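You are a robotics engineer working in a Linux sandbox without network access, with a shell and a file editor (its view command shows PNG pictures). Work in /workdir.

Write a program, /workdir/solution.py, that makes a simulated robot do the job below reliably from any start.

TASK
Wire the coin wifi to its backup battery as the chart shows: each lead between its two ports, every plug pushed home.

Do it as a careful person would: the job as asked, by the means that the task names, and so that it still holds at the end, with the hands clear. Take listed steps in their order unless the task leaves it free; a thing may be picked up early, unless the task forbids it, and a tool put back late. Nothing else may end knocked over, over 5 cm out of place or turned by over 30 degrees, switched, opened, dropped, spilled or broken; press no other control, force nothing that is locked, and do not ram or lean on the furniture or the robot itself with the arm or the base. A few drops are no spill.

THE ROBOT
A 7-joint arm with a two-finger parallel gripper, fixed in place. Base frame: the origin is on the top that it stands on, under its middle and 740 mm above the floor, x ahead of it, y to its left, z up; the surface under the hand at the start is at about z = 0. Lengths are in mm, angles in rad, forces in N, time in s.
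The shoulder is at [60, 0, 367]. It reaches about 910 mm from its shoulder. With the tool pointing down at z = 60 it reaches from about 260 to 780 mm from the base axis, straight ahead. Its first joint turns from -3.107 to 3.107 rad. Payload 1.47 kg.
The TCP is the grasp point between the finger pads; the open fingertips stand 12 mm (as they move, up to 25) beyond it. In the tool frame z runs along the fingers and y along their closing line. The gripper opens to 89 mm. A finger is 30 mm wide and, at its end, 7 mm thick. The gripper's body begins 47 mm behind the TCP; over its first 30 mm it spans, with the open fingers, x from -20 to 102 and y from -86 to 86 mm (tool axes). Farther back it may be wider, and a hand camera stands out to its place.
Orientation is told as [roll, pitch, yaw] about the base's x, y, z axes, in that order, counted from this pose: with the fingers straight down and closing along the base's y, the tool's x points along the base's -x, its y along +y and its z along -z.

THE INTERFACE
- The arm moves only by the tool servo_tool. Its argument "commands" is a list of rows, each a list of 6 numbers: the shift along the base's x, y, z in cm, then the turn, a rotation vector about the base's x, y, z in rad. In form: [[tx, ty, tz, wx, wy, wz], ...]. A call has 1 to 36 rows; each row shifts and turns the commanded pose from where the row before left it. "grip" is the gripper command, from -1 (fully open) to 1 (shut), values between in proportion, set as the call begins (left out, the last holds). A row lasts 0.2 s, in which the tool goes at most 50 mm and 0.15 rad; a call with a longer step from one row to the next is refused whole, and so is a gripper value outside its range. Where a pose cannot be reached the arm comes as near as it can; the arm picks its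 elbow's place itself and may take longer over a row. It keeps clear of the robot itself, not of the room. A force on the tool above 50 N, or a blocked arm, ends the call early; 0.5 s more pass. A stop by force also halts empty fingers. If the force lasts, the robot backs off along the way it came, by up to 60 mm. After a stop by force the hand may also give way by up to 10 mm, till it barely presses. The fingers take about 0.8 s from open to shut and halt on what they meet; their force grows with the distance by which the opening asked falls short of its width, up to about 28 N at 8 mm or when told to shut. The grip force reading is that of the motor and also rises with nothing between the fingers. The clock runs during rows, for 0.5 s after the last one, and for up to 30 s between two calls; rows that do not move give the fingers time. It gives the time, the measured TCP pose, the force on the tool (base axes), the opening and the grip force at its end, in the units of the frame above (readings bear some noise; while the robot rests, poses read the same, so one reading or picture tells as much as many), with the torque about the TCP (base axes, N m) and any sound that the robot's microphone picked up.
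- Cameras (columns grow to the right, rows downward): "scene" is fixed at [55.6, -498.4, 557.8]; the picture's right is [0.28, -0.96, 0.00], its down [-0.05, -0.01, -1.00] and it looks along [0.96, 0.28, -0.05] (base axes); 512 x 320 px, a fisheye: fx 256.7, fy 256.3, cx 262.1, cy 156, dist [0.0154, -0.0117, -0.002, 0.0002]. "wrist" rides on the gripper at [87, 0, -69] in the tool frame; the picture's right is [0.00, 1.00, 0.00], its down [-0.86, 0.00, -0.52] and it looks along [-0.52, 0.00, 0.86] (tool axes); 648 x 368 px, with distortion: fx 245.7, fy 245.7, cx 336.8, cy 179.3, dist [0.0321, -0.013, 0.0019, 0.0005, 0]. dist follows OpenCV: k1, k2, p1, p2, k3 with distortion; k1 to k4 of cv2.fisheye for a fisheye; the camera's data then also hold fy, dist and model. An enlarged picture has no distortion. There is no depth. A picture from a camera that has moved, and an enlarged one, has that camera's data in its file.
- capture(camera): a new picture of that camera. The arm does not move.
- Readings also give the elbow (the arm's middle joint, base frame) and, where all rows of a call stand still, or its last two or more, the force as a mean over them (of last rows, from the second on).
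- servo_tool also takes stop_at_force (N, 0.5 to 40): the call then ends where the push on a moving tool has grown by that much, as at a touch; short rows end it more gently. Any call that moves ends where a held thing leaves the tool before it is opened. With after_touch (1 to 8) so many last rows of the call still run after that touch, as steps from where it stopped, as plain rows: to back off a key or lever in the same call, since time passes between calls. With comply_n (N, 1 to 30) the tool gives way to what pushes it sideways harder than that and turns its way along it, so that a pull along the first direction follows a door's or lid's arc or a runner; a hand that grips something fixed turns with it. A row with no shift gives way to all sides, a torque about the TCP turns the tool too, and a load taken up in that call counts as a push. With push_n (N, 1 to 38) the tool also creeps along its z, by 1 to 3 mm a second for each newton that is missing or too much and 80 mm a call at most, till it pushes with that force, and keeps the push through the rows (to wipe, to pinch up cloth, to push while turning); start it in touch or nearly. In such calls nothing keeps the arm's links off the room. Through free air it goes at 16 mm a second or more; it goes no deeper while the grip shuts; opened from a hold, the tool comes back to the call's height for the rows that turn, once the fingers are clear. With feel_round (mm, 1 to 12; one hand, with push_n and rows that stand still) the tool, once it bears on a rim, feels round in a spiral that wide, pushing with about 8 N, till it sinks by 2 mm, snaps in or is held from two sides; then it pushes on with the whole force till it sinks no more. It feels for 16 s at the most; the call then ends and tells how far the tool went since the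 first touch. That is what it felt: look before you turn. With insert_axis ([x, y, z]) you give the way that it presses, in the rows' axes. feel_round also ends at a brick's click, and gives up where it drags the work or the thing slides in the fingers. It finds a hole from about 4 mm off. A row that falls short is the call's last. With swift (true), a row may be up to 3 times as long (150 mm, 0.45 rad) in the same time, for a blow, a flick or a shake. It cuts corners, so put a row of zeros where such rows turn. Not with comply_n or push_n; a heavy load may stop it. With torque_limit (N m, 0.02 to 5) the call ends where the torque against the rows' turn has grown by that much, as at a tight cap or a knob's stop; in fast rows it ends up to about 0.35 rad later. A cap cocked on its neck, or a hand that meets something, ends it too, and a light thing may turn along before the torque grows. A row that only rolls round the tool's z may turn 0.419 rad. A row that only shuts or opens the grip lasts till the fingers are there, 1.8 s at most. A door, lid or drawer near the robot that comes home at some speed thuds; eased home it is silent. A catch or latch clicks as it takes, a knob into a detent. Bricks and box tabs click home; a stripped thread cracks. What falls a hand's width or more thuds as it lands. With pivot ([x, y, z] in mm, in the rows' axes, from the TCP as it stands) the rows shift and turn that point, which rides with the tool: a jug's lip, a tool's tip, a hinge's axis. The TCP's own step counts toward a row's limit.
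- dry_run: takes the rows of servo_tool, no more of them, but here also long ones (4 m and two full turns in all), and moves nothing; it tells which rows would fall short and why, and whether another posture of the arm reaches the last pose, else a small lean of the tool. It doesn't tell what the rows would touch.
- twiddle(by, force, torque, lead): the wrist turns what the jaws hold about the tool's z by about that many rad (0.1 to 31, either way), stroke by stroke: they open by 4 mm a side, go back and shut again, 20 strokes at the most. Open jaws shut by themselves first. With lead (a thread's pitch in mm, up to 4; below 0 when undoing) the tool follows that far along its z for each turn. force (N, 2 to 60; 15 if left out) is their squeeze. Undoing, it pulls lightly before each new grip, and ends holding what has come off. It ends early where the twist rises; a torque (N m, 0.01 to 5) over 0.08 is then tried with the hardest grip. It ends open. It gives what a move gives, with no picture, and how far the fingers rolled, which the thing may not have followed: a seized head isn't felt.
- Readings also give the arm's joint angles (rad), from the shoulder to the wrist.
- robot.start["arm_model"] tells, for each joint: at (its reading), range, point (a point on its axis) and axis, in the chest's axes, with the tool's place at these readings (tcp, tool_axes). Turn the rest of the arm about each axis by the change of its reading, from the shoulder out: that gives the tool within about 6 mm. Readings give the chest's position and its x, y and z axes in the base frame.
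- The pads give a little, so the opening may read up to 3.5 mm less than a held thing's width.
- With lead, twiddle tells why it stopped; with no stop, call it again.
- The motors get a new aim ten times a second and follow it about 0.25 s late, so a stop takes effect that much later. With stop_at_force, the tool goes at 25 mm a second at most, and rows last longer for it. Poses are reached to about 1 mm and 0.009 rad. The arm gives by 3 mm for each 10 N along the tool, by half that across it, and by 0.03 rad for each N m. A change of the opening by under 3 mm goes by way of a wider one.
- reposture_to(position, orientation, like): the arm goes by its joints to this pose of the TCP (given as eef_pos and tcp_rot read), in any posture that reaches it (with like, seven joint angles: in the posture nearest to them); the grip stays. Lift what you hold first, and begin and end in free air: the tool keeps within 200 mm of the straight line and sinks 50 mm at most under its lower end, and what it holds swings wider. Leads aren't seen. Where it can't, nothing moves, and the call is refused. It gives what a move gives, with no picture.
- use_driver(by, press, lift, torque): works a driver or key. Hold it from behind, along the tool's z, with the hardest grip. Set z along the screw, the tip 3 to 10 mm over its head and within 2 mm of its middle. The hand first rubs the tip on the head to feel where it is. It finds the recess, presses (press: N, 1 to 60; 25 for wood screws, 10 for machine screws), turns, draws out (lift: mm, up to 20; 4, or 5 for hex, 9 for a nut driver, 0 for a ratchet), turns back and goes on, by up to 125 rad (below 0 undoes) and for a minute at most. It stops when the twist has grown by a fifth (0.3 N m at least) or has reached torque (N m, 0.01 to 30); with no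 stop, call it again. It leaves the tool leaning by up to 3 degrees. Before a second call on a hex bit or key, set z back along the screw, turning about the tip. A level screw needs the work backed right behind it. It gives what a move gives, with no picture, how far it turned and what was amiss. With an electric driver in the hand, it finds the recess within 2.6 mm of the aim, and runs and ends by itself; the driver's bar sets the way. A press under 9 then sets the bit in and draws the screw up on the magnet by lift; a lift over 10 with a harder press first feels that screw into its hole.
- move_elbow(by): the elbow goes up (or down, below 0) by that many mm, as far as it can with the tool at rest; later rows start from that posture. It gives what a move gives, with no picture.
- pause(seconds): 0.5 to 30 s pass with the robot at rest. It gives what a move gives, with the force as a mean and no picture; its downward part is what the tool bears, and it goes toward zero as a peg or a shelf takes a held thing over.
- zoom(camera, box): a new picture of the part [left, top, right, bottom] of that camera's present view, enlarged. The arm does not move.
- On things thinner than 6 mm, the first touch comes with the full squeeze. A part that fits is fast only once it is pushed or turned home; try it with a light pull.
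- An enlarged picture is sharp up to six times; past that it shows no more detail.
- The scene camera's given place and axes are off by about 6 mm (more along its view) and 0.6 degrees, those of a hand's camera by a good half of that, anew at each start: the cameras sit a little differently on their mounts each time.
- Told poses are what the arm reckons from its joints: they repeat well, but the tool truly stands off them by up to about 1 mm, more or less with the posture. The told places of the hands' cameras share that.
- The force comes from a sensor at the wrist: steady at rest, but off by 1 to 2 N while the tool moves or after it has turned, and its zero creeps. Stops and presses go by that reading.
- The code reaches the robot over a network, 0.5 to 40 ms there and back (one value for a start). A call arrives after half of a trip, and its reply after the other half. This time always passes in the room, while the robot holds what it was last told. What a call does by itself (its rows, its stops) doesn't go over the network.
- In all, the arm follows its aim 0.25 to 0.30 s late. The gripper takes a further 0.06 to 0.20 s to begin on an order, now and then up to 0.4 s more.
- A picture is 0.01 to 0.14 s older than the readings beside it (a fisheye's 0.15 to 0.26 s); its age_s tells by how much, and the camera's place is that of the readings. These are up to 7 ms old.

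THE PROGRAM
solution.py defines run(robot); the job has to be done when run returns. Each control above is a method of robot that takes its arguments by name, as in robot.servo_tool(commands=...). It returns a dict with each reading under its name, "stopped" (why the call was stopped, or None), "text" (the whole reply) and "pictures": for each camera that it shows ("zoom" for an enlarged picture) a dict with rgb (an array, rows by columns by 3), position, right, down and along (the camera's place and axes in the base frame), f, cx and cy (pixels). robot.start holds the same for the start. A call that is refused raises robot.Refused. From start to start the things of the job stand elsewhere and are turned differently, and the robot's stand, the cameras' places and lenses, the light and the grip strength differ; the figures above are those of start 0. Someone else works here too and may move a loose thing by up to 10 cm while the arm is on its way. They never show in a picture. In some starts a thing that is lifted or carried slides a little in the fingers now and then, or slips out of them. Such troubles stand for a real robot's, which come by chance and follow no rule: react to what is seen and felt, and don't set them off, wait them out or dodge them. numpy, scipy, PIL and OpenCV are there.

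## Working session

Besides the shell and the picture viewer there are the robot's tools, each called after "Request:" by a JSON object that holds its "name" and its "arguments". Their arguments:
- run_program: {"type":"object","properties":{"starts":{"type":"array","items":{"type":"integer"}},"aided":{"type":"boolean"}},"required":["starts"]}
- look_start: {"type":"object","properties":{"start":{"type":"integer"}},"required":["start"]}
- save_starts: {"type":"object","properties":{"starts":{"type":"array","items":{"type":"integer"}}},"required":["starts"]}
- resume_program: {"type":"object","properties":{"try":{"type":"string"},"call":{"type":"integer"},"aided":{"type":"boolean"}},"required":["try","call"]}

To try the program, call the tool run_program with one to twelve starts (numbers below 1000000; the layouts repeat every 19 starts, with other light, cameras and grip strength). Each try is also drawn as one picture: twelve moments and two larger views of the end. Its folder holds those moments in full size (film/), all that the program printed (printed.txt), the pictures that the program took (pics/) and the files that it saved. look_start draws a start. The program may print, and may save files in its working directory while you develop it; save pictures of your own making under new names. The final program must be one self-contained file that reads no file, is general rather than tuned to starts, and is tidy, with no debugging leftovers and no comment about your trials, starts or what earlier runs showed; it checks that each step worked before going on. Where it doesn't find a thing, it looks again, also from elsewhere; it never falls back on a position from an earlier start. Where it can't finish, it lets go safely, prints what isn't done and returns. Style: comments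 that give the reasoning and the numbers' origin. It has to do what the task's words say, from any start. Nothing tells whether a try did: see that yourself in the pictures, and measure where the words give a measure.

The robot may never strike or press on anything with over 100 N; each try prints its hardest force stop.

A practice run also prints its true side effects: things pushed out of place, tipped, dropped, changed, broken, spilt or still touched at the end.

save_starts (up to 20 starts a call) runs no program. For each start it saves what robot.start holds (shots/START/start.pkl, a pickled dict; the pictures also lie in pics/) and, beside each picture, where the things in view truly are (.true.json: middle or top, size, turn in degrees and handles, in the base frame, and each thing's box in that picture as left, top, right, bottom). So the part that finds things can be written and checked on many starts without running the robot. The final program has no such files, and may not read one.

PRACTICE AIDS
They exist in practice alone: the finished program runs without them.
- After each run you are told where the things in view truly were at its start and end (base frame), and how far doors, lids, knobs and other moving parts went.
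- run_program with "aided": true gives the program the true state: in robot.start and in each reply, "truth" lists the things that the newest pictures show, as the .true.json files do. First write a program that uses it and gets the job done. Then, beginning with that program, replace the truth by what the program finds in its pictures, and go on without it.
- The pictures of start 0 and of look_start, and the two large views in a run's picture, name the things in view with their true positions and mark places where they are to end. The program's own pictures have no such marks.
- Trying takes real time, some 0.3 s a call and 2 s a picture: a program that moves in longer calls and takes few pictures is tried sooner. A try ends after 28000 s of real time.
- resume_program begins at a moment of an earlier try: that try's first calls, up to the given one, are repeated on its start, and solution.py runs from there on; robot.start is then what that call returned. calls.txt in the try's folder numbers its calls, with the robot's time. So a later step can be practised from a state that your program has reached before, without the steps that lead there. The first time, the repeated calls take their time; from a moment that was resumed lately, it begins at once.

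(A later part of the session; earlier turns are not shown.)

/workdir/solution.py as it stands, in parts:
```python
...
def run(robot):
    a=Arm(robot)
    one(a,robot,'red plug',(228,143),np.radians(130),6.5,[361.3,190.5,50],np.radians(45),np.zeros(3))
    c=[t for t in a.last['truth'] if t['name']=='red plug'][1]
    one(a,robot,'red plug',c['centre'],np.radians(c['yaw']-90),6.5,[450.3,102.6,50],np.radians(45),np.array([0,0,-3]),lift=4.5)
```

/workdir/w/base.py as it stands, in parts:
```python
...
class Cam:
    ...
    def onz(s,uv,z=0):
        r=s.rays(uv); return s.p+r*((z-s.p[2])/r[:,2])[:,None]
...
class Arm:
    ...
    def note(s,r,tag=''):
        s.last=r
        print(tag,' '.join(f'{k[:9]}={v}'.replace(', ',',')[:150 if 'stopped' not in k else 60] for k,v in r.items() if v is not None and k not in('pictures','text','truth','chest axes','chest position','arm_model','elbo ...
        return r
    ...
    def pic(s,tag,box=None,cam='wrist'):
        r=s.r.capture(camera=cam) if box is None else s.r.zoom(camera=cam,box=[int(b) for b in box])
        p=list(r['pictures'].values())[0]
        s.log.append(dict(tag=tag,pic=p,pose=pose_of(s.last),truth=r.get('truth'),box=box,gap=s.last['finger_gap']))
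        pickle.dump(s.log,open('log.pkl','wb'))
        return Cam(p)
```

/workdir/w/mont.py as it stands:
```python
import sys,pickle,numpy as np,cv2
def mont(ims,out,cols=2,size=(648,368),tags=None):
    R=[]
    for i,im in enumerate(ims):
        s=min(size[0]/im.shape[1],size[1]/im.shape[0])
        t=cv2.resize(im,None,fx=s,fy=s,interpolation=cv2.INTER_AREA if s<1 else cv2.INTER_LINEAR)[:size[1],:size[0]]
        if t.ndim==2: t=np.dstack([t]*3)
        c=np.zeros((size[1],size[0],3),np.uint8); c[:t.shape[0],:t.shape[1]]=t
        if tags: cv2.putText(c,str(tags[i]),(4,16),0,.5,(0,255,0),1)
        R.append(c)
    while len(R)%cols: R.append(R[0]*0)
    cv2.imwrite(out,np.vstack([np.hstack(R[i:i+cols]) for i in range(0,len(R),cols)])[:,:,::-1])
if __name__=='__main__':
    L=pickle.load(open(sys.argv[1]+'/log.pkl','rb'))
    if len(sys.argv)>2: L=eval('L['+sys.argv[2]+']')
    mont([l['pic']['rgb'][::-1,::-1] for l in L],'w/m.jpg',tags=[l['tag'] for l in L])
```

```bash
cd /workdir; python3 - <<'E'
import sys; sys.path.insert(0,'w')
from base import *
def top(s,pts,w):
    c=Cam(pickle.load(open(f'shots/{s}/start.pkl','rb'))['pictures']['wrist'])
    zs=np.arange(60,200); e=[abs(np.linalg.norm(np.diff(c.onz(pts[:2],z),axis=0))-w) for z in zs]; z=zs[np.argmin(e)]
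    P=c.onz(pts,z); print(z,np.linalg.norm(P-np.roll(P,-1,0),axis=1).round())
top(1,[(414,115),(398,227),(335,227),(333,115)],180)
top(1,[(389,256),(383,312),(340,312),(340,256)],170)
top(16,[(829-589,115),(843-589,223),(757-589,227),(711-589,114)],140)
top(10,[(960-589,790-736),(865-589,895-736),(910-589,936-736),(1010-589,850-736)],170)
E
mkdir -p w/src; cat > w/src/a_head.py <<'E'
"""Wire the coin wifi to its backup battery.

The battery, the router and the coin box are screwed to the table in a row, and
three leads lie loose in front of them. With the wrist camera alone the program
  1. finds the row, then every port, and with the ports calibrates the camera;
  2. looks over the table, takes a plug by its sides, measures how it sits in the
     fingers, and pushes it into its port until it snaps and withstands a pull;
  3. first frees a plug that is covered, hemmed in, out of reach or on its side;
  4. checks all six ports by sight at the end and redoes what is not seated.
Lengths are in mm, angles in rad and forces in N, in the base frame unless stated.
"""
from dataclasses import dataclass

import cv2
import numpy as np
from scipy import ndimage
from scipy.optimize import least_squares
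from scipy.spatial.transform import Rotation

# ------------------------------------------------------------------ the job

# The chart: lead -> its (device, port) on the left and on the right, seen from the front.
CHART = {
    "red": (("battery", "12 V"), ("router", "POWER")),
    "yellow": (("router", "LAN"), ("coin box", "DATA")),
    "blue": (("battery", "5 V"), ("coin box", "POWER")),
}


@dataclass(frozen=True)
class DeviceType:
    """A device's casing. Offsets run to the right, seen from the front."""
    colour: str
    width: float
    depth: float
    height: float
    row_offset: float   # from the router, roughly; it only guides the first search
    ports: dict         # label -> offset from the middle of the front


# Sizes of casings, ports and plugs are triangulated from wrist pictures.
DEVICES = {
    "battery": DeviceType("black", 170, 90, 100, -230, {"5 V": -50, "9 V": 0, "12 V": 50}),
    "router": DeviceType("white", 180, 100, 96, 0, {"POWER": -55, "WAN": 0, "LAN": 55}),
    "coin box": DeviceType("orange", 140, 110, 160, 220, {"DATA": -33, "POWER": 33}),
}
FLAT_PORTS = ("WAN", "LAN", "DATA")   # oblong holes; the others are round
PORT_HEIGHT = 50.0
RING_RADIUS = 10.5                    # the grey ring printed round every hole


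@dataclass(frozen=True)
class PlugType:
    """A plug's frame: origin in the middle of the body's front, x along the pin, z up."""
    half: float     # half the side of the square body
    length: float   # of the body
    pin: float      # how far the pin or tongue stands out
    boot: float     # radius of the boot where it leaves the body


PLUGS = {
    "red": PlugType(6.5, 28.0, 10.0, 4.0),
    "yellow": PlugType(7.5, 28.0, 13.0, 4.0),
    "blue": PlugType(6.5, 28.0, 10.0, 4.0),
}
BOOT_LENGTH, BOOT_END = 10.0, 2.8     # the tapered boot behind the body, its end radius
WIRE_RADIUS = 2.0

# ----------------------------------------------------------------- the hand

# The hand leans forward by this much while it holds a level plug. A housing stands out
# 57 mm on the side away from the camera, 100 mm above the plug, and would meet the tall
# coin box below 22 degrees.
LEAN = np.radians(25)
# With that lean the fingertips' corner on the camera's side is their lowest point
# (tool frame; 25.4 holds for openings up to 30 mm, found by touching the table).
HEEL = np.array([15.0, 0.0, 25.4])
FULL_GAP = 89.0
FINGER_THICKNESS = 7.0

# ----------------------------------------------------------------- geometry

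UP = np.array([0.0, 0.0, 1.0])
TOOL_DOWN = np.diag([-1.0, 1.0, -1.0])   # the tool's axes at roll = pitch = yaw = 0


class Trouble(Exception):
    """A step did not work; the message tells what was seen or felt."""


def unit(v):
    return v / np.linalg.norm(v, axis=-1, keepdims=True)


def wrap(angle):
    return (angle + np.pi) % (2 * np.pi) - np.pi


def level(heading):
    """The level unit vector with this azimuth."""
    return np.array([np.cos(heading), np.sin(heading), 0.0])


def azimuth(v):
    return np.arctan2(v[..., 1], v[..., 0])


def turn(axis, angle):
    """Rotation matrix about "x", "y" or "z"; an array of angles gives a stack of them."""
    angle = np.asarray(angle, float)
    k = "xyz".index(axis)
    i, j = (k + 1) % 3, (k + 2) % 3
    m = np.zeros(angle.shape + (3, 3))
    m[..., k, k] = 1
    m[..., i, i] = m[..., j, j] = np.cos(angle)
    m[..., j, i] = np.sin(angle)
    m[..., i, j] = -np.sin(angle)
    return m


def grid(*axes):
    """All combinations of the given coordinates, one per row."""
    return np.stack(np.meshgrid(*axes, indexing="ij"), -1).reshape(-1, len(axes)).astype(float)


class Pose:
    """A frame: origin p and axes R (columns). a @ b is b, given in a, seen from outside."""

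    def __init__(self, p=(0, 0, 0), R=None):
        self.p = np.array(p, float)
        self.R = np.eye(3) if R is None else R

    @staticmethod
    def from_vector(v):
        """From a shift and a rotation vector."""
        return Pose(v[:3], Rotation.from_rotvec(v[3:6]).as_matrix())

    def __matmul__(self, other):
        return Pose(self.out(other.p), self.R @ other.R)

    def inverse(self):
        return Pose(-self.R.T @ self.p, self.R.T)

    def out(self, points):
        """Points given in this frame, in outer coordinates."""
        return np.asarray(points, float) @ self.R.T + self.p

    def into(self, points):
        return (np.asarray(points, float) - self.p) @ self.R

    def shifted(self, by):
        return Pose(self.p + by, self.R)

    def step_to(self, other):
        """Shift and rotation vector, in outer axes, that lead to the other pose."""
        return other.p - self.p, Rotation.from_matrix(other.R @ self.R.T).as_rotvec()

    def toward(self, other, part):
        shift, spin = self.step_to(other)
        return Pose(self.p + part * shift, Rotation.from_rotvec(part * spin).as_matrix() @ self.R)

    @property
    def ahead(self):
        return self.R[:, 0]

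    @property
    def heading(self):
        return azimuth(self.ahead)


def hand_axes(heading, lean):
    """Tool axes with the camera looking toward this azimuth and the fingers leaning that way."""
    return turn("z", heading) @ turn("y", -lean) @ TOOL_DOWN


E
cat > w/src/b_kin.py <<'E'
# --------------------------------------------------------------- kinematics

class Kinematics:
    """The arm's joints turn about z, y, z, y, z, y, z when it stands straight up."""

    def __init__(self, start):
        model = start["arm_model"]
        points = np.array(model["point"] + [model["tcp"]], float)
        axes = np.array(model["axis"], float)
        for i, angle in enumerate(model["at"]):   # turn every joint back to zero
            back = Rotation.from_rotvec(-angle * unit(axes[i]))
            points[i + 1:] = points[i] + back.apply(points[i + 1:] - points[i])
            axes = back.apply(axes)
        self.shoulder = points[1] + start["chest position"]
        self.upper, self.fore, self.hand = np.diff(points[[1, 3, 5, 7]], axis=0) * [1, 0, 1]
        self.low, self.high = np.array(model["range"]).T

    def forward(self, q):
        """TCP, tool axes, elbow and wrist for one posture or a stack of them."""
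        upper = turn("z", q[..., 0]) @ turn("y", q[..., 1]) @ turn("z", q[..., 2])
        fore = upper @ turn("y", q[..., 3])
        hand = fore @ turn("z", q[..., 4]) @ turn("y", q[..., 5])
        elbow = self.shoulder + upper @ self.upper
        wrist = elbow + fore @ self.fore
        return wrist + hand @ self.hand, hand @ turn("z", q[..., 6] + np.pi), elbow, wrist

    def slack(self, q):
        """How far the joint nearest to its end is from it."""
        return np.minimum(q - self.low, self.high - q).min(-1)

    def postures(self, pose):
        """The postures that reach a pose, with the last joint in steps of 2 degrees.

        That joint fixes the wrist's place, whose distance gives the elbow's bend. The arm
        then swings about the shoulder-wrist line till the forearm is square to joint 6.
        """
        q7 = np.linspace(-np.pi, np.pi, 180, endpoint=False)
        hand = pose.R @ turn("z", -q7 - np.pi)
        span = pose.p - hand @ self.hand - self.shoulder
        reach = np.linalg.norm(span, axis=1)
        a, b = np.linalg.norm(self.upper), np.linalg.norm(self.fore)
        straight = np.arctan2(*self.upper[::2]) - np.arctan2(*self.fore[::2])
        found = []
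        with np.errstate(invalid="ignore", divide="ignore"):   # NaN stands for out of reach
            q4 = straight + np.arccos((reach ** 2 - a * a - b * b) / (2 * a * b))
            bent = self.upper + turn("y", q4) @ self.fore
            slant = np.arctan2(bent[:, 0], bent[:, 2])
            aim = turn("z", azimuth(span)) @ turn("y", np.arccos(span[:, 2] / reach))
            x, y, z = np.einsum("nji,nj->in", aim, hand[:, :, 1])
            swing = np.arccos(-z / np.tan(q4 - slant) / np.hypot(x, y))
            for sign in (1, -1):
                upper = aim @ turn("z", np.arctan2(y, x) + sign * swing) @ turn("y", -slant)
                wrist = (upper @ turn("y", q4)).transpose(0, 2, 1) @ hand
                q = np.column_stack([
                    azimuth(upper[:, :, 2]), np.arccos(upper[:, 2, 2]),
                    np.arctan2(upper[:, 2, 1], -upper[:, 2, 0]), q4,
                    np.arctan2(-wrist[:, 0, 1], wrist[:, 1, 1]),
                    np.arctan2(-wrist[:, 2, 0], wrist[:, 2, 2]), q7])
                mirrored = q * [1, -1, 1, 1, 1, 1, 1]   # the shoulder's second solution
                mirrored[:, [0, 2]] = wrap(q[:, [0, 2]] + np.pi)
                found += [q, mirrored]
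            q = np.vstack(found)
            # Short straight moves need some travel left in every joint and in the elbow.
            return q[(self.slack(q) > 0.1) & (q[:, 3] > straight + 0.3)]


# Balls (x, y, z, radius; tool frame) that cover the nearly shut hand above its fingertips,
# from its outline in side and front pictures.
HAND_BALLS = np.vstack([
    grid([-8, 8], [-18, 18], [5, -12], [11]),       # fingers
    grid([0], [-28, 28], [-32], [16]),              # their links
    grid([0], [-48, 48], [-50], [17]),              # knuckles
    grid([0], [-27, 0, 27], [-70, -95], [29]),      # body
    grid([0], [-14, 14], [-125, -160], [39]),
    grid([-42], [0], [-92, -110], [19]),            # the housing opposite the camera
    [[93, 0, -82, 22], [62, 0, -105, 12]],          # camera and its stalk
    grid([0], [0], [-205, -245], [48]),             # wrist
])


class Room:
    """What the arm has to keep off, as boxes."""

    def __init__(self):
        self.boxes = []
        self.add(Pose(), (-2000, -2000, -100), (2000, 2000, 0))   # table
        self.add(Pose(), (-140, -140, 0), (142, 220, 102))        # the plate under the robot
        self.add(Pose(), (0, -65, 0), (120, 65, 400))             # the robot's column
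        self.add(Pose(), (-140, 145, 0), (-65, 220, 1000))        # the mast on the plate
        self.fixed = len(self.boxes)

    def add(self, frame, low, high):
        low, high = np.array(low, float), np.array(high, float)
        self.boxes.append((frame @ Pose((low + high) / 2), (high - low) / 2))

    def set_devices(self, fronts):
        """Fronts have their origin at the foot of the front's middle and x into the device."""
        del self.boxes[self.fixed:]
        for name, kind in DEVICES.items():
            self.add(fronts[name], (0, -kind.width / 2, 0), (kind.depth, kind.width / 2, kind.height))
        router = fronts["router"]
        self.add(router, (70, -90, 0), (105, 90, 170))         # its aerials
        # The chart (420 wide, 350 high) stands behind the row and the wall behind the
        # chart. Nothing needs doing there, so that whole zone is barred.
        self.add(router, (130, -420, 0), (400, 300, 360))
        self.add(router, (290, -2000, 0), (600, 2000, 2000))

    def clearance(self, centres, radii):
        """Least gap between the room and the balls along the last-but-one axis."""
        gaps = []
        for frame, half in self.boxes:
            beyond = np.abs(frame.into(centres)) - half
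            distance = np.linalg.norm(np.maximum(beyond, 0), axis=-1) + np.minimum(beyond.max(-1), 0)
            gaps.append((distance - radii).min(-1))
        return np.min(gaps, axis=0)

    def hand_clearance(self, pose):
        return self.clearance(pose.out(HAND_BALLS[:, :3]), HAND_BALLS[:, 3])


E
cat > w/src/c_arm.py <<'E'
# ------------------------------------------------------------------- motion

STILL = [0.0] * 6
# Fingertips at this TCP height pass 25 mm over seated plugs and their arching wires.
TRAVEL_HEIGHT = 112.0


class Arm:
    """Long moves go by planned postures, since the last joint cannot turn through the
    heading that faces away from the robot; short ones go in straight lines."""

    def __init__(self, robot):
        self.robot = robot
        self.kin = Kinematics(robot.start)
        self.room = Room()
        self.reading = robot.start
        self.aim = self.pose   # the commanded pose, from which the rows of a call count

    @property
    def pose(self):
        spin = Rotation.from_euler("xyz", self.reading["tcp_rot"]).as_matrix()
        return Pose(self.reading["eef_pos"], spin @ TOOL_DOWN)

    @property
    def joints(self):
        return np.array(self.reading["joint angles"])

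    @property
    def gap(self):
        return self.reading["finger_gap"]

    @property
    def force(self):
        return np.array(self.reading.get("mean force", self.reading["force"]))

    def servo(self, rows, **options):
        self.reading = self.robot.servo_tool(commands=[[float(v) for v in row] for row in rows], **options)
        if self.reading["stopped"] or "out of reach" in self.reading:
            self.aim = self.pose
            return False
        return True

    def set_gap(self, gap):
        self.servo([STILL], grip=float(1 - 2 * gap / FULL_GAP))

    def slide(self, goal, speed=150.0, **options):
        """Go in a straight line (speed in mm/s); True if nothing ended the move early."""
        shift, spin = self.aim.step_to(goal)
        count = np.ceil(max(np.linalg.norm(shift) / (0.2 * speed), np.linalg.norm(spin) / 0.12))
        count = int(np.clip(count, 1, 34))
        self.aim = goal
        return self.servo([np.r_[shift / 10, spin] / count] * count + [STILL], **options)

    def rise(self, height=TRAVEL_HEIGHT):
        if self.aim.p[2] < height - 3:
            self.slide(self.aim.shifted(UP * (height - self.aim.p[2])))

    def link_clearance(self, q):
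        """Gap between the room and the forearm, for a stack of postures."""
        _, _, elbow, wrist = self.kin.forward(q)
        parts = np.linspace(0, 1, 5)[:, None]
        return self.room.clearance(elbow[:, None] + parts * (wrist - elbow)[:, None], 65.0)

    def options(self, pose, margin=3.0):
        """The collision-free postures for a pose, and a cost for each: low for a high
        elbow, joints far from their ends and a forearm far from the room."""
        if self.room.hand_clearance(pose) < margin:
            return np.empty((0, 7)), np.empty(0)
        q = self.kin.postures(pose)
        elbow_height, gap = self.kin.forward(q)[2][:, 2], self.link_clearance(q)
        cost = ((660 - elbow_height) / 200) ** 2 + 0.15 / self.kin.slack(q) + 20 / np.maximum(gap, 1)
        keep = (gap > 10) & (elbow_height > 330)
        return q[keep], cost[keep]

    def reaches(self, pose, margin=3.0):
        return len(self.options(pose, margin)[0]) > 0

    def plan(self, poses, from_here=False):
        """The cheapest unbroken chain of postures through the poses, or None."""
        layers = [self.options(pose) for pose in poses]
        if any(len(q) == 0 for q, _ in layers):
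            return None
        before, total, links = self.joints[None], np.zeros(1), []
        for q, cost in layers:
            change = np.abs(before[:, None] - q[None])
            effort = (change ** 2).sum(-1)
            if links or from_here:
                # Up to 0.9 rad a joint, the tool stays near the line between two poses.
                effort = np.where(change.max(-1) < 0.9, 3 * effort, np.inf)
            else:
                effort = 0.5 * np.sqrt(effort)
            links.append((total[:, None] + effort).argmin(0))
            before, total = q, (total[:, None] + effort).min(0) + cost
        if not np.isfinite(total.min()):
            return None
        chain, index = [], total.argmin()
        for (q, _), link in zip(layers[::-1], links[::-1]):
            chain.append(q[index])
            index = link[index]
        return chain[::-1]

    def take_posture(self, q):
        place, axes, _, _ = self.kin.forward(q)
        try:
            self.reading = self.robot.reposture_to(
                position=place.tolist(), like=q.tolist(),
                orientation=Rotation.from_matrix(axes @ TOOL_DOWN).as_euler("xyz").tolist())
        except self.robot.Refused as refusal:
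            raise Trouble(f"a move was refused: {refusal}") from None
        self.aim = self.pose
        if self.reading["stopped"]:
            raise Trouble(f"a move was stopped: {self.reading['stopped']}")

    def sweep_is_clear(self, start, end):
        """Does the even turn of all joints keep the arm off the room and over the leads?"""
        parts = np.linspace(0, 1, int(np.abs(end - start).max() / 0.06) + 3)
        q = start + parts[:, None] * (end - start)
        place, axes, _, _ = self.kin.forward(q)
        balls = place[:, None] + HAND_BALLS[:, :3] @ axes.transpose(0, 2, 1)
        gap = np.minimum(self.room.clearance(balls, HAND_BALLS[:, 3]), self.link_clearance(q))
        lowest = (balls[..., 2] - HAND_BALLS[:, 3]).min(1)
        # 35 mm also cover wide open fingers; an end that is nearer sets the standard.
        return (gap.min() > min(35, gap[0] - 2, gap[-1] - 2)
                and lowest.min() > min(90, lowest[0] - 5, lowest[-1] - 5))

    def route(self, goal):
        """Postures that lead to the goal: direct if that is clear, else by one detour."""
        start = self.joints
        if self.sweep_is_clear(start, goal):
            return [goal]
        rng = np.random.default_rng(0)
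        detours = (start + goal) / 2 + rng.normal(size=(600, 7)) * np.linspace(0.15, 1.2, 600)[:, None]
        for via in detours[self.kin.slack(detours) > 0.2]:
            if self.sweep_is_clear(start, via) and self.sweep_is_clear(via, goal):
                return [via, goal]
        raise Trouble("no clear way for the arm")

    def travel(self, goal):
        """Bring the empty hand to a posture."""
        self.rise()
        for end in self.route(goal):
            self.swing(self.joints, end)

    def swing(self, start, end):
        """Turn the joints evenly, in halves where the tool's arc is more than reposture_to takes."""
        arc = self.kin.forward(np.linspace(start, end, 9))[0]
        bulge = np.linalg.norm(arc - np.linspace(arc[0], arc[-1], 9), axis=1).max()
        if bulge > 150 or arc[:, 2].min() < arc[[0, -1], 2].min() - 35:
            self.swing(start, (start + end) / 2)
            self.swing((start + end) / 2, end)
        else:
            self.take_posture(end)

    def go(self, poses):
        """Bring the empty hand to the first of these poses that it can reach."""
        for pose in poses:
            chain = self.plan([pose]) if self.room.hand_clearance(pose) > 25 else None
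            if chain:
                self.travel(chain[0])
                return True
        return False


E
cat > w/src/d_view.py <<'E'
# ----------------------------------------------------------------- pictures

class View:
    """One wrist picture, with the means to look up what it shows at points in space."""

    def __init__(self, eye, picture, tool, gap):
        self.eye, self.tool, self.gap = eye, tool, gap
        self.raw = np.asarray(picture["rgb"])
        axes = np.column_stack([picture["right"], picture["down"], picture["along"]])
        self.told = Pose(picture["position"], Rotation.from_matrix(axes).as_matrix())
        self.focal = np.array([picture["f"], picture.get("fy", picture["f"])])
        self.centre = np.array([picture["cx"], picture["cy"]])
        self.dist = np.array(picture.get("dist", np.zeros(5)), float)
        self.cache = {}

    @property
    def camera(self):
        return self.told @ self.eye.mount_error

    def project(self, points):
        local = self.camera.into(points)
        # The lens polynomial folds back far outside the picture; such points are clipped.
        flat = local[..., :2] / np.maximum(local[..., 2:], 1e-3)
        x, y = np.moveaxis(np.clip(flat, [-1.6, -1.0], [1.6, 1.0]), -1, 0)
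        k1, k2, p1, p2, k3 = self.dist
        r2 = x * x + y * y
        radial = 1 + r2 * (k1 + r2 * (k2 + r2 * k3))
        bent = np.stack([x * radial + 2 * p1 * x * y + p2 * (r2 + 2 * x * x),
                         y * radial + p1 * (r2 + 2 * y * y) + 2 * p2 * x * y], -1)
        return bent * self.focal + self.centre

    def on_plane(self, pixels, point, normal):
        """Where the rays through these pixels meet a plane."""
        flat = ((np.asarray(pixels, float) - self.centre) / self.focal).reshape(-1, 1, 2)
        flat = cv2.undistortPoints(flat, np.eye(3), self.dist).reshape(-1, 2)
        camera = self.camera
        rays = np.column_stack([flat, np.ones(len(flat))]) @ camera.R.T
        return camera.p + rays * ((point - camera.p) @ normal / (rays @ normal))[:, None]

    def sample(self, image, points):
        """The image's values at points in space; zero outside the picture."""
        pixels = np.moveaxis(self.project(points)[..., ::-1], -1, 0)
        return ndimage.map_coordinates(image, pixels, order=1, output=np.float32)

    @property
    def rgb(self):
        """White-balanced, 0 to 1, with the grain smoothed."""
        if "rgb" not in self.cache:
            smooth = cv2.GaussianBlur(self.raw.astype(np.float32) / 255, (0, 0), 0.7)
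            self.cache["rgb"] = smooth * self.eye.gains.astype(np.float32)
        return self.cache["rgb"]

    @property
    def unhidden(self):
        """1 where the fingers and their links do not block the view."""
        if "unhidden" not in self.cache:
            mask = np.ones(self.raw.shape[:2], np.float32)
            inner = self.gap / 2 - 1
            tip = np.interp(self.gap, [30, 45, FULL_GAP], [HEEL[2], 24, 12.4]) + 3
            outline = np.vstack([grid([-17, 17], [inner, inner + 16], [tip]),
                                 grid([-17, 17], [inner - 3, inner + 55], [-50])])
            for side in (1, -1):
                pixels = self.project(self.tool.out(outline * [1, side, 1]))
                cv2.fillConvexPoly(mask, cv2.convexHull(pixels.round().astype(np.int32)), 0)
            self.cache["unhidden"] = mask
        return self.cache["unhidden"]

    def mask(self, colour):
        """How surely each pixel has this colour, 0 to 1.

        Hues are near 3 (red), 27 (orange), 47 (yellow) and 218 degrees (blue). The wood's
        is near 32, so the measures for red and yellow are made to vanish there.
        """
        if colour not in self.cache:
            r, g, b = np.moveaxis(self.rgb, -1, 0)
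            most, least = self.rgb.max(-1), self.rgb.min(-1)
            scale = most + 0.04   # keeps the grain in dark parts from counting as colour
            if colour == "red":
                sure = ramp((r - g - 1.5 * np.abs(g - b)) / scale, 0.12, 0.36)
            elif colour == "yellow":
                sure = ramp((g - b - 1.2 * np.abs(r - g)) / scale, 0.10, 0.28)
            elif colour == "blue":
                sure = ramp((b - r) / scale, 0.12, 0.36)
            elif colour == "orange":
                sure = ramp(np.minimum(r - g, g - b) / scale, 0.24, 0.32) * ramp(most / np.median(most), 0.6, 1.2)
            elif colour == "white":
                sure = ramp(least / scale, 0.7, 0.82) * ramp(least / np.median(most), 0.6, 1.3)
            else:
                sure = ramp(most / np.median(most), 0.8, 0.5)
            self.cache[colour] = sure
        return self.cache[colour]


def ramp(values, zero, one):
    return np.clip((values - zero) / (one - zero), 0, 1)


class Eye:
    """The wrist camera, with what is learnt about it during the run."""

    def __init__(self, arm):
        self.arm = arm
        self.mount_error = Pose()   # the true camera in the frame of the told one
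        self.gains = np.ones(3)
        self.first = View(self, arm.robot.start["pictures"]["wrist"], arm.pose, arm.gap)
        self.mount = arm.pose.inverse() @ self.first.told

    def look(self):
        picture = self.arm.robot.capture(camera="wrist")["pictures"]["wrist"]
        return View(self, picture, self.arm.pose, self.arm.gap)

    def zoom(self, points):
        """An enlarged picture that holds these points."""
        # The camera rides on the tool, so the first view tells where they appear.
        pixels = self.first.project(self.first.tool.out(self.arm.pose.into(points)))
        size = np.array(self.first.raw.shape[1::-1])
        half = size * np.clip((np.ptp(pixels, axis=0) / size).max(), 1 / 6, 0.9) / 2
        middle = np.clip((pixels.min(0) + pixels.max(0)) / 2, half, size - half)
        box = [int(round(v)) for v in np.r_[middle - half, middle + half]]
        picture = self.arm.robot.zoom(camera="wrist", box=box)["pictures"]["zoom"]
        return View(self, picture, self.arm.pose, self.arm.gap)

    def balance(self, views):
        """The brightest things in view, the chart and the router, are white."""
        pixels = np.vstack([view.raw.reshape(-1, 3) for view in views]).astype(float)
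        pixels = pixels[pixels.max(1) < 250]
        white = np.median(pixels[pixels.min(1) >= np.percentile(pixels.min(1), 98)], axis=0)
        self.gains = white.mean() / white
        for view in views:
            view.cache.clear()

    def pose_to_see(self, target, heading, dip, distance):
        """The tool pose from which the camera looks at the target, dip below the level."""
        own_dip = np.arcsin(self.mount.R[2, 2])   # with the fingers straight down
        axes = hand_axes(heading, own_dip - dip)
        place = target - distance * (np.cos(dip) * level(heading) - np.sin(dip) * UP)
        return Pose(place - axes @ self.mount.p, axes)


def share_of_colour(views, colour, points):
    """For each point, the share of the views that see it in which it has this colour."""
    seen = sum(view.sample(view.unhidden, points) for view in views)
    coloured = sum(view.sample(view.mask(colour) * view.unhidden, points) for view in views)
    return coloured / (seen + 0.2)


E
cat > w/src/e_dev.py <<'E'
# ------------------------------------------------------ finding the devices

def match_row(views):
    """Where a black, a white and an orange box in a row explain the views best.

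    Points inside a box show its colour from every side, so each box is tested near its
    foot and near its top. Returns a score (0 to 1) and the rough pose of every front.
    """
    cell, reach = 10.0, 36
    xs, ys = np.arange(-600, 1150, cell), np.arange(-1100, 1100, cell)
    solid = {}
    for name, kind in DEVICES.items():
        points = grid(xs, ys, [15, kind.height - 5]).reshape(len(xs), len(ys), 2, 3)
        solid[name] = share_of_colour(views, kind.colour, points) @ np.float32([0.35, 0.65])
    steps = np.arange(-reach, reach + 1) * cell
    around = grid(steps, steps, [0]).reshape(len(steps), len(steps), 3)
    best_score, row = -1.0, None
    for heading in np.radians(np.arange(0, 360, 3)):
        local = around @ turn("z", heading)
        score = 1.0
        for name, kind in DEVICES.items():
            foot = (ramp(np.abs(local[..., 0] - kind.depth / 2) - kind.depth / 2, 5, -5)
                    * ramp(np.abs(local[..., 1] + kind.row_offset) - kind.width / 2, 5, -5))
            fill = cv2.filter2D(solid[name], -1, foot / foot.sum(), borderType=cv2.BORDER_CONSTANT)
            score = score * np.cbrt(np.maximum(fill, 0))
        i, j = np.unravel_index(score.argmax(), score.shape)
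        if score[i, j] > best_score:
            best_score, row = score[i, j], Pose((xs[i], ys[j], 0), turn("z", heading))
    return best_score, {name: row @ Pose((0, -kind.row_offset, 0)) for name, kind in DEVICES.items()}


def find_row(arm, eye):
    """Look round from above the chart's height till the row of devices is made out."""
    views = [eye.first]
    arm.rise(430)
    base = arm.kin.shoulder * [1, 1, 0]
    outward = azimuth(arm.pose.p - base)
    # Drawn in toward the robot, the hand is farther from the walls than where it began.
    place = base + 330 * level(outward) + 450 * UP
    for count, aside in enumerate(np.radians([45, -45, 100, -100, 160, 15, -15]), 1):
        if arm.go([Pose(place, hand_axes(outward + aside, 0.05))]):
            views.append(eye.look())
        if count >= 2:
            eye.balance(views)
            score, fronts = match_row(views)
            if score > 0.5:
                return fronts
    raise Trouble("the three devices were not found")


E
cat > w/build.sh <<'E'
#!/bin/bash
# usage: build.sh [extra files appended for development]
cd /workdir; cat w/src/*.py > w/sol.py; cat w/sol.py "$@" > solution.py
E
chmod +x w/build.sh; w/build.sh; cat > w/off.py <<'E'
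import sys,pickle,time,glob,json; sys.path.insert(0,'/workdir/w')
from sol import *
from mont import mont
np.set_printoptions(suppress=True,precision=2,linewidth=170)
class Fake:
    def __init__(s,start): s.start=start
def setup(s):
    arm=Arm(Fake(pickle.load(open(f'/workdir/shots/{s%19}/start.pkl','rb')))); return arm,Eye(arm)
def draw_pts(im,v,P,col=(0,255,0),r=1):
    for p in v.project(P).reshape(-1,2): cv2.circle(im,tuple(int(x) for x in (p*16).round()),r*16,col,-1,cv2.LINE_AA,4)
def draw_dev(v,fronts):
    im=(v.raw*(0.6+0.4*v.unhidden[...,None])).astype(np.uint8)
    for n,k in DEVICES.items():
        C=grid([0,k.depth],[-k.width/2,k.width/2],[0,k.height]); P=v.project(fronts[n].out(C)).round().astype(int)
        for i in range(8):
            for b in (1,2,4):
                if not i&b: cv2.line(im,tuple(map(int,P[i])),tuple(map(int,P[i|b])),(0,255,0),1)
    return im
E
cat > w/t5.py <<'E'
from off import *
ims=[];tags=[]
for s in range(19):
    arm,eye=setup(s); t=time.time(); eye.balance([eye.first]); sc,f=match_row([eye.first])
    print(s,round(float(sc),2),f['router'].p,np.degrees(f['router'].heading).round(),round(time.time()-t,1)); ims.append(draw_dev(eye.first,f)); tags.append(s)
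mont(ims,'w/m.jpg',4,(400,228),tags)
E
python3 w/t5.py
```

```text
92 [180. 100. 181.  99.]
82 [170.  92. 170.  88.]
154 [140. 111. 146. 114.]
88 [170.  88. 177.  91.]
0 0.48 [490.  40.   0.] 45.0 1.0
1 0.45 [570. 160.   0.] -93.0 1.0
2 0.69 [560. -10.   0.] 45.0 1.1
3 0.58 [520.  30.   0.] 42.0 1.1
4 0.65 [560. -10.   0.] 45.0 1.2
5 0.71 [550. -10.   0.] 45.0 1.1
6 0.3 [ 340. -440.    0.] 30.0 1.2
7 0.22 [ 370. -450.    0.] 51.0 1.4
8 0.66 [400. 390.   0.] 90.0 1.4
9 0.1 [510.   0.   0.] -6.0 1.3
10 0.27 [710. 270.   0.] -51.0 1.3
11 0.14 [ 320. -200.    0.] 63.0 1.2
12 0.64 [560. -80.   0.] 45.0 1.1
13 0.68 [ 520. -120.    0.] 45.0 1.0
14 0.11 [430. -90.   0.] 18.0 1.2
15 0.75 [560. -10.   0.] 45.0 1.3
16 0.58 [560. 170.   0.] -90.0 1.2
17 0.57 [520.  30.   0.] 39.0 1.2
18 0.6 [510.  50.   0.] 39.0 1.1
```

View /workdir/w/m.jpg

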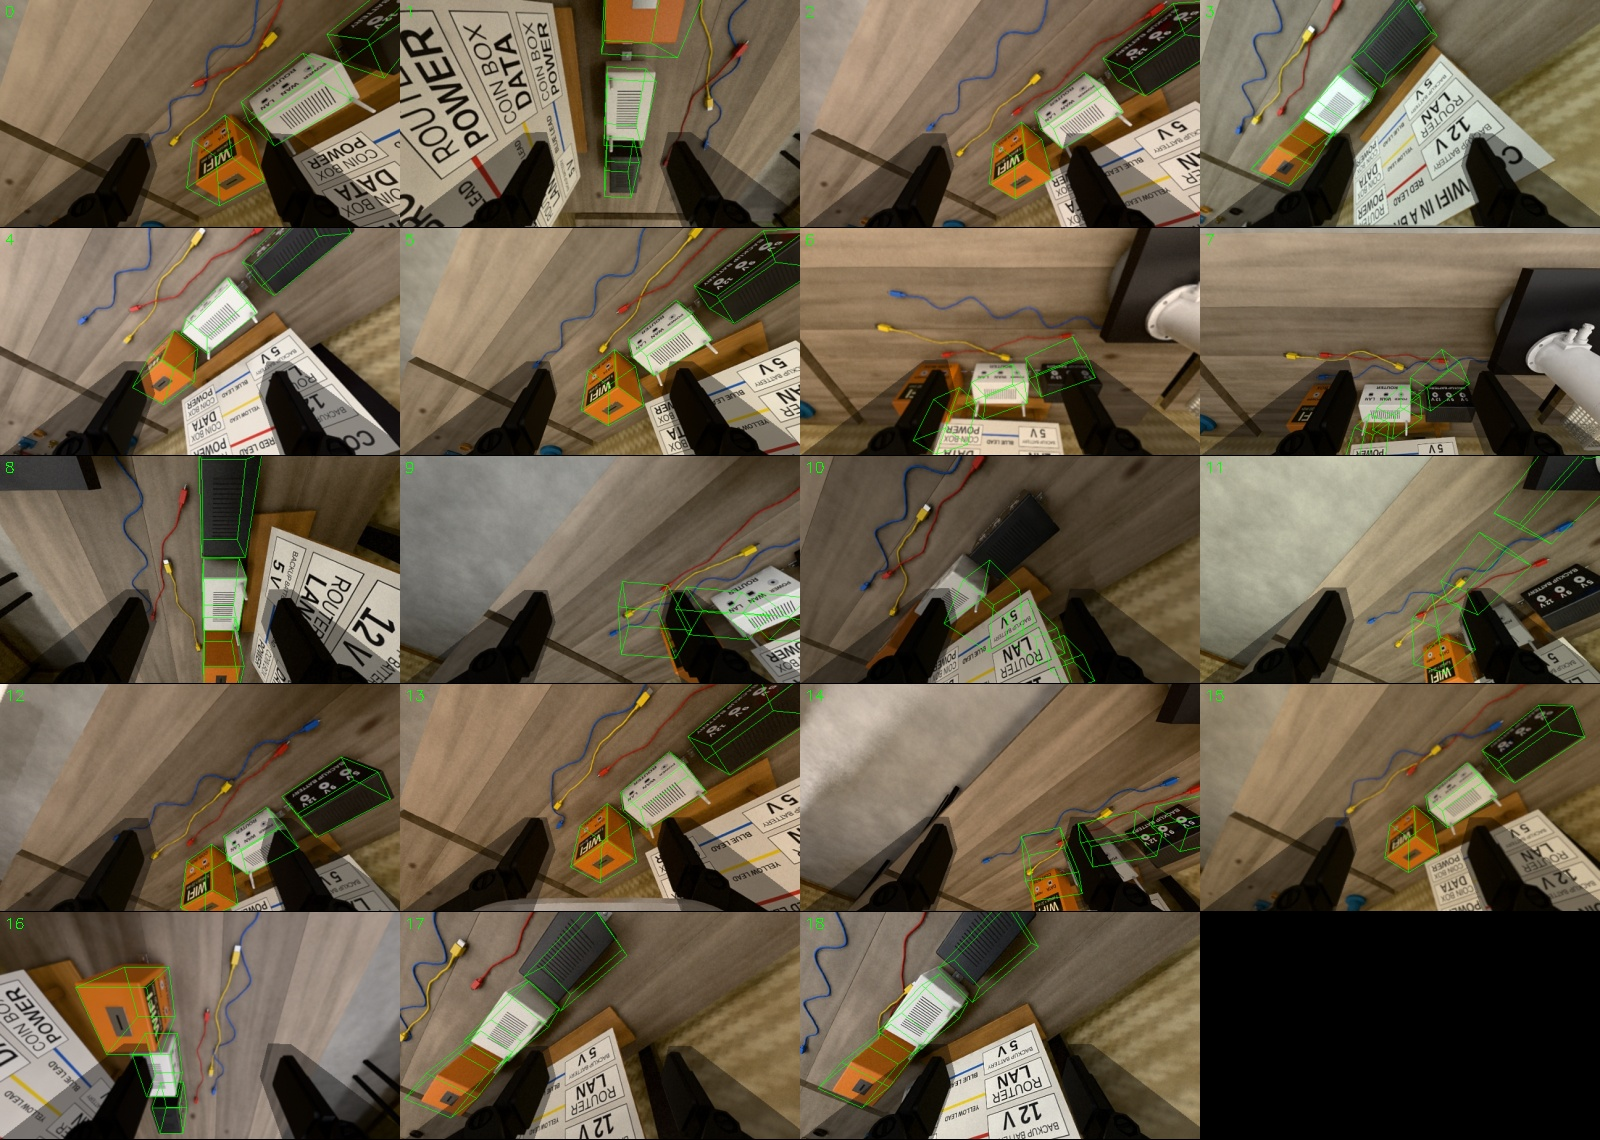

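```bash
cd /workdir; cat > w/dbg.py <<'E'

# ---- development hooks (not part of the final program)
import pickle as _pk, sys as _sys, time as _time
_LOG=[]
_vi=View.__init__
def _init(s,eye,picture,tool,gap):
    _vi(s,eye,picture,tool,gap)
    f=_sys._getframe(2); tag=f.f_code.co_name+'<'+f.f_back.f_code.co_name
    s.index=len(_LOG); _LOG.append(0)
    e=dict(tag=f'{s.index} {tag}',pic=picture,tool=(tool.p,tool.R),gap=gap,truth=eye.arm.reading.get('truth'),t=eye.arm.reading['t'],
        err=(eye.mount_error.p,eye.mount_error.R),gains=eye.gains,boxes=[(b.p,b.R,h) for b,h in eye.arm.room.boxes],q=eye.arm.joints)
    with open('views.pkl','ab') as o: _pk.dump(e,o)
    with open('moves.txt','a') as o: print('VIEW',e['tag'],file=o)
View.__init__=_init
def _brief(r):
    return ' '.join(f'{k[:6]}={v}'.replace(', ',',')[:90] for k,v in r.items() if v is not None and k not in('pictures','text','truth','chest axes','chest position','arm_model','elbow') and not k.startswith(('joints','stopped i')))
def _wrap(name):
    f=getattr(Arm,name)
    def g(s,*a,**k):
        try: return f(s,*a,**k)
        finally:
            fr=_sys._getframe(1)
            with open('moves.txt','a') as o: print(name,fr.f_code.co_name+'<'+fr.f_back.f_code.co_name,k if 'insert_axis' not in k else 'feel',_brief(s.reading),file=o)
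    setattr(Arm,name,g)
_wrap('servo'); _wrap('take_posture')
np.set_printoptions(suppress=True,precision=2,linewidth=170)
E
cat >> w/off.py <<'E'
def load(run):
    if not str(run).startswith('/'): run=glob.glob(f'/workdir/runs/{int(run):03d}_*')[0]
    s=int(run.split('start')[-1].split('_')[0]); arm,eye=setup(s); V=[]
    with open(run+'/views.pkl','rb') as f:
        while True:
            try: e=pickle.load(f)
            except EOFError: break
            v=View(eye,e['pic'],Pose(*e['tool']),e['gap']); v.tag=e['tag']; v.e=e; V.append(v)
    e=V[-1].e; eye.first=V[0]; eye.mount=V[0].tool.inverse()@V[0].told
    eye.mount_error=Pose(*e['err']); eye.gains=e['gains']
    fronts={n:Pose(p,R)@Pose([-h[0],0,-h[2]]) for n,(p,R,h) in zip(DEVICES,e['boxes'][arm.room.fixed:])}
    if fronts: arm.room.set_devices(fronts)
    return arm,eye,V,fronts
E
cat > w/x2.py <<'E'
def run(robot):
    arm=Arm(robot); eye=Eye(arm); t0=_time.time()
    fronts=find_row(arm,eye); arm.room.set_devices(fronts)
    print(fronts['router'].p,fronts['router'].heading,_time.time()-t0)
    for name,aside,dip,dist in (('router',0,45,330),('battery',-30,35,210),('router',0,30,200),('coin box',30,35,210),('coin box',-20,55,220)):
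        f=fronts[name]; tg=f.out([0,0,50])
        ok=arm.go([eye.pose_to_see(tg,f.heading+np.radians(aside*k),np.radians(dip),dist) for k in (1,.5,0,-.5,-1)])
        print(name,ok,arm.joints,arm.reading['t'],_time.time()-t0)
        if ok:
            eye.look()
            if dist<300: eye.zoom(f.out(grid([0],[-95,95],[20,80])))
            else: eye.zoom(arm.pose.out(grid([15],[-62,62],[12])))
E
w/build.sh w/dbg.py w/x2.py
```

```text
(no output)
```

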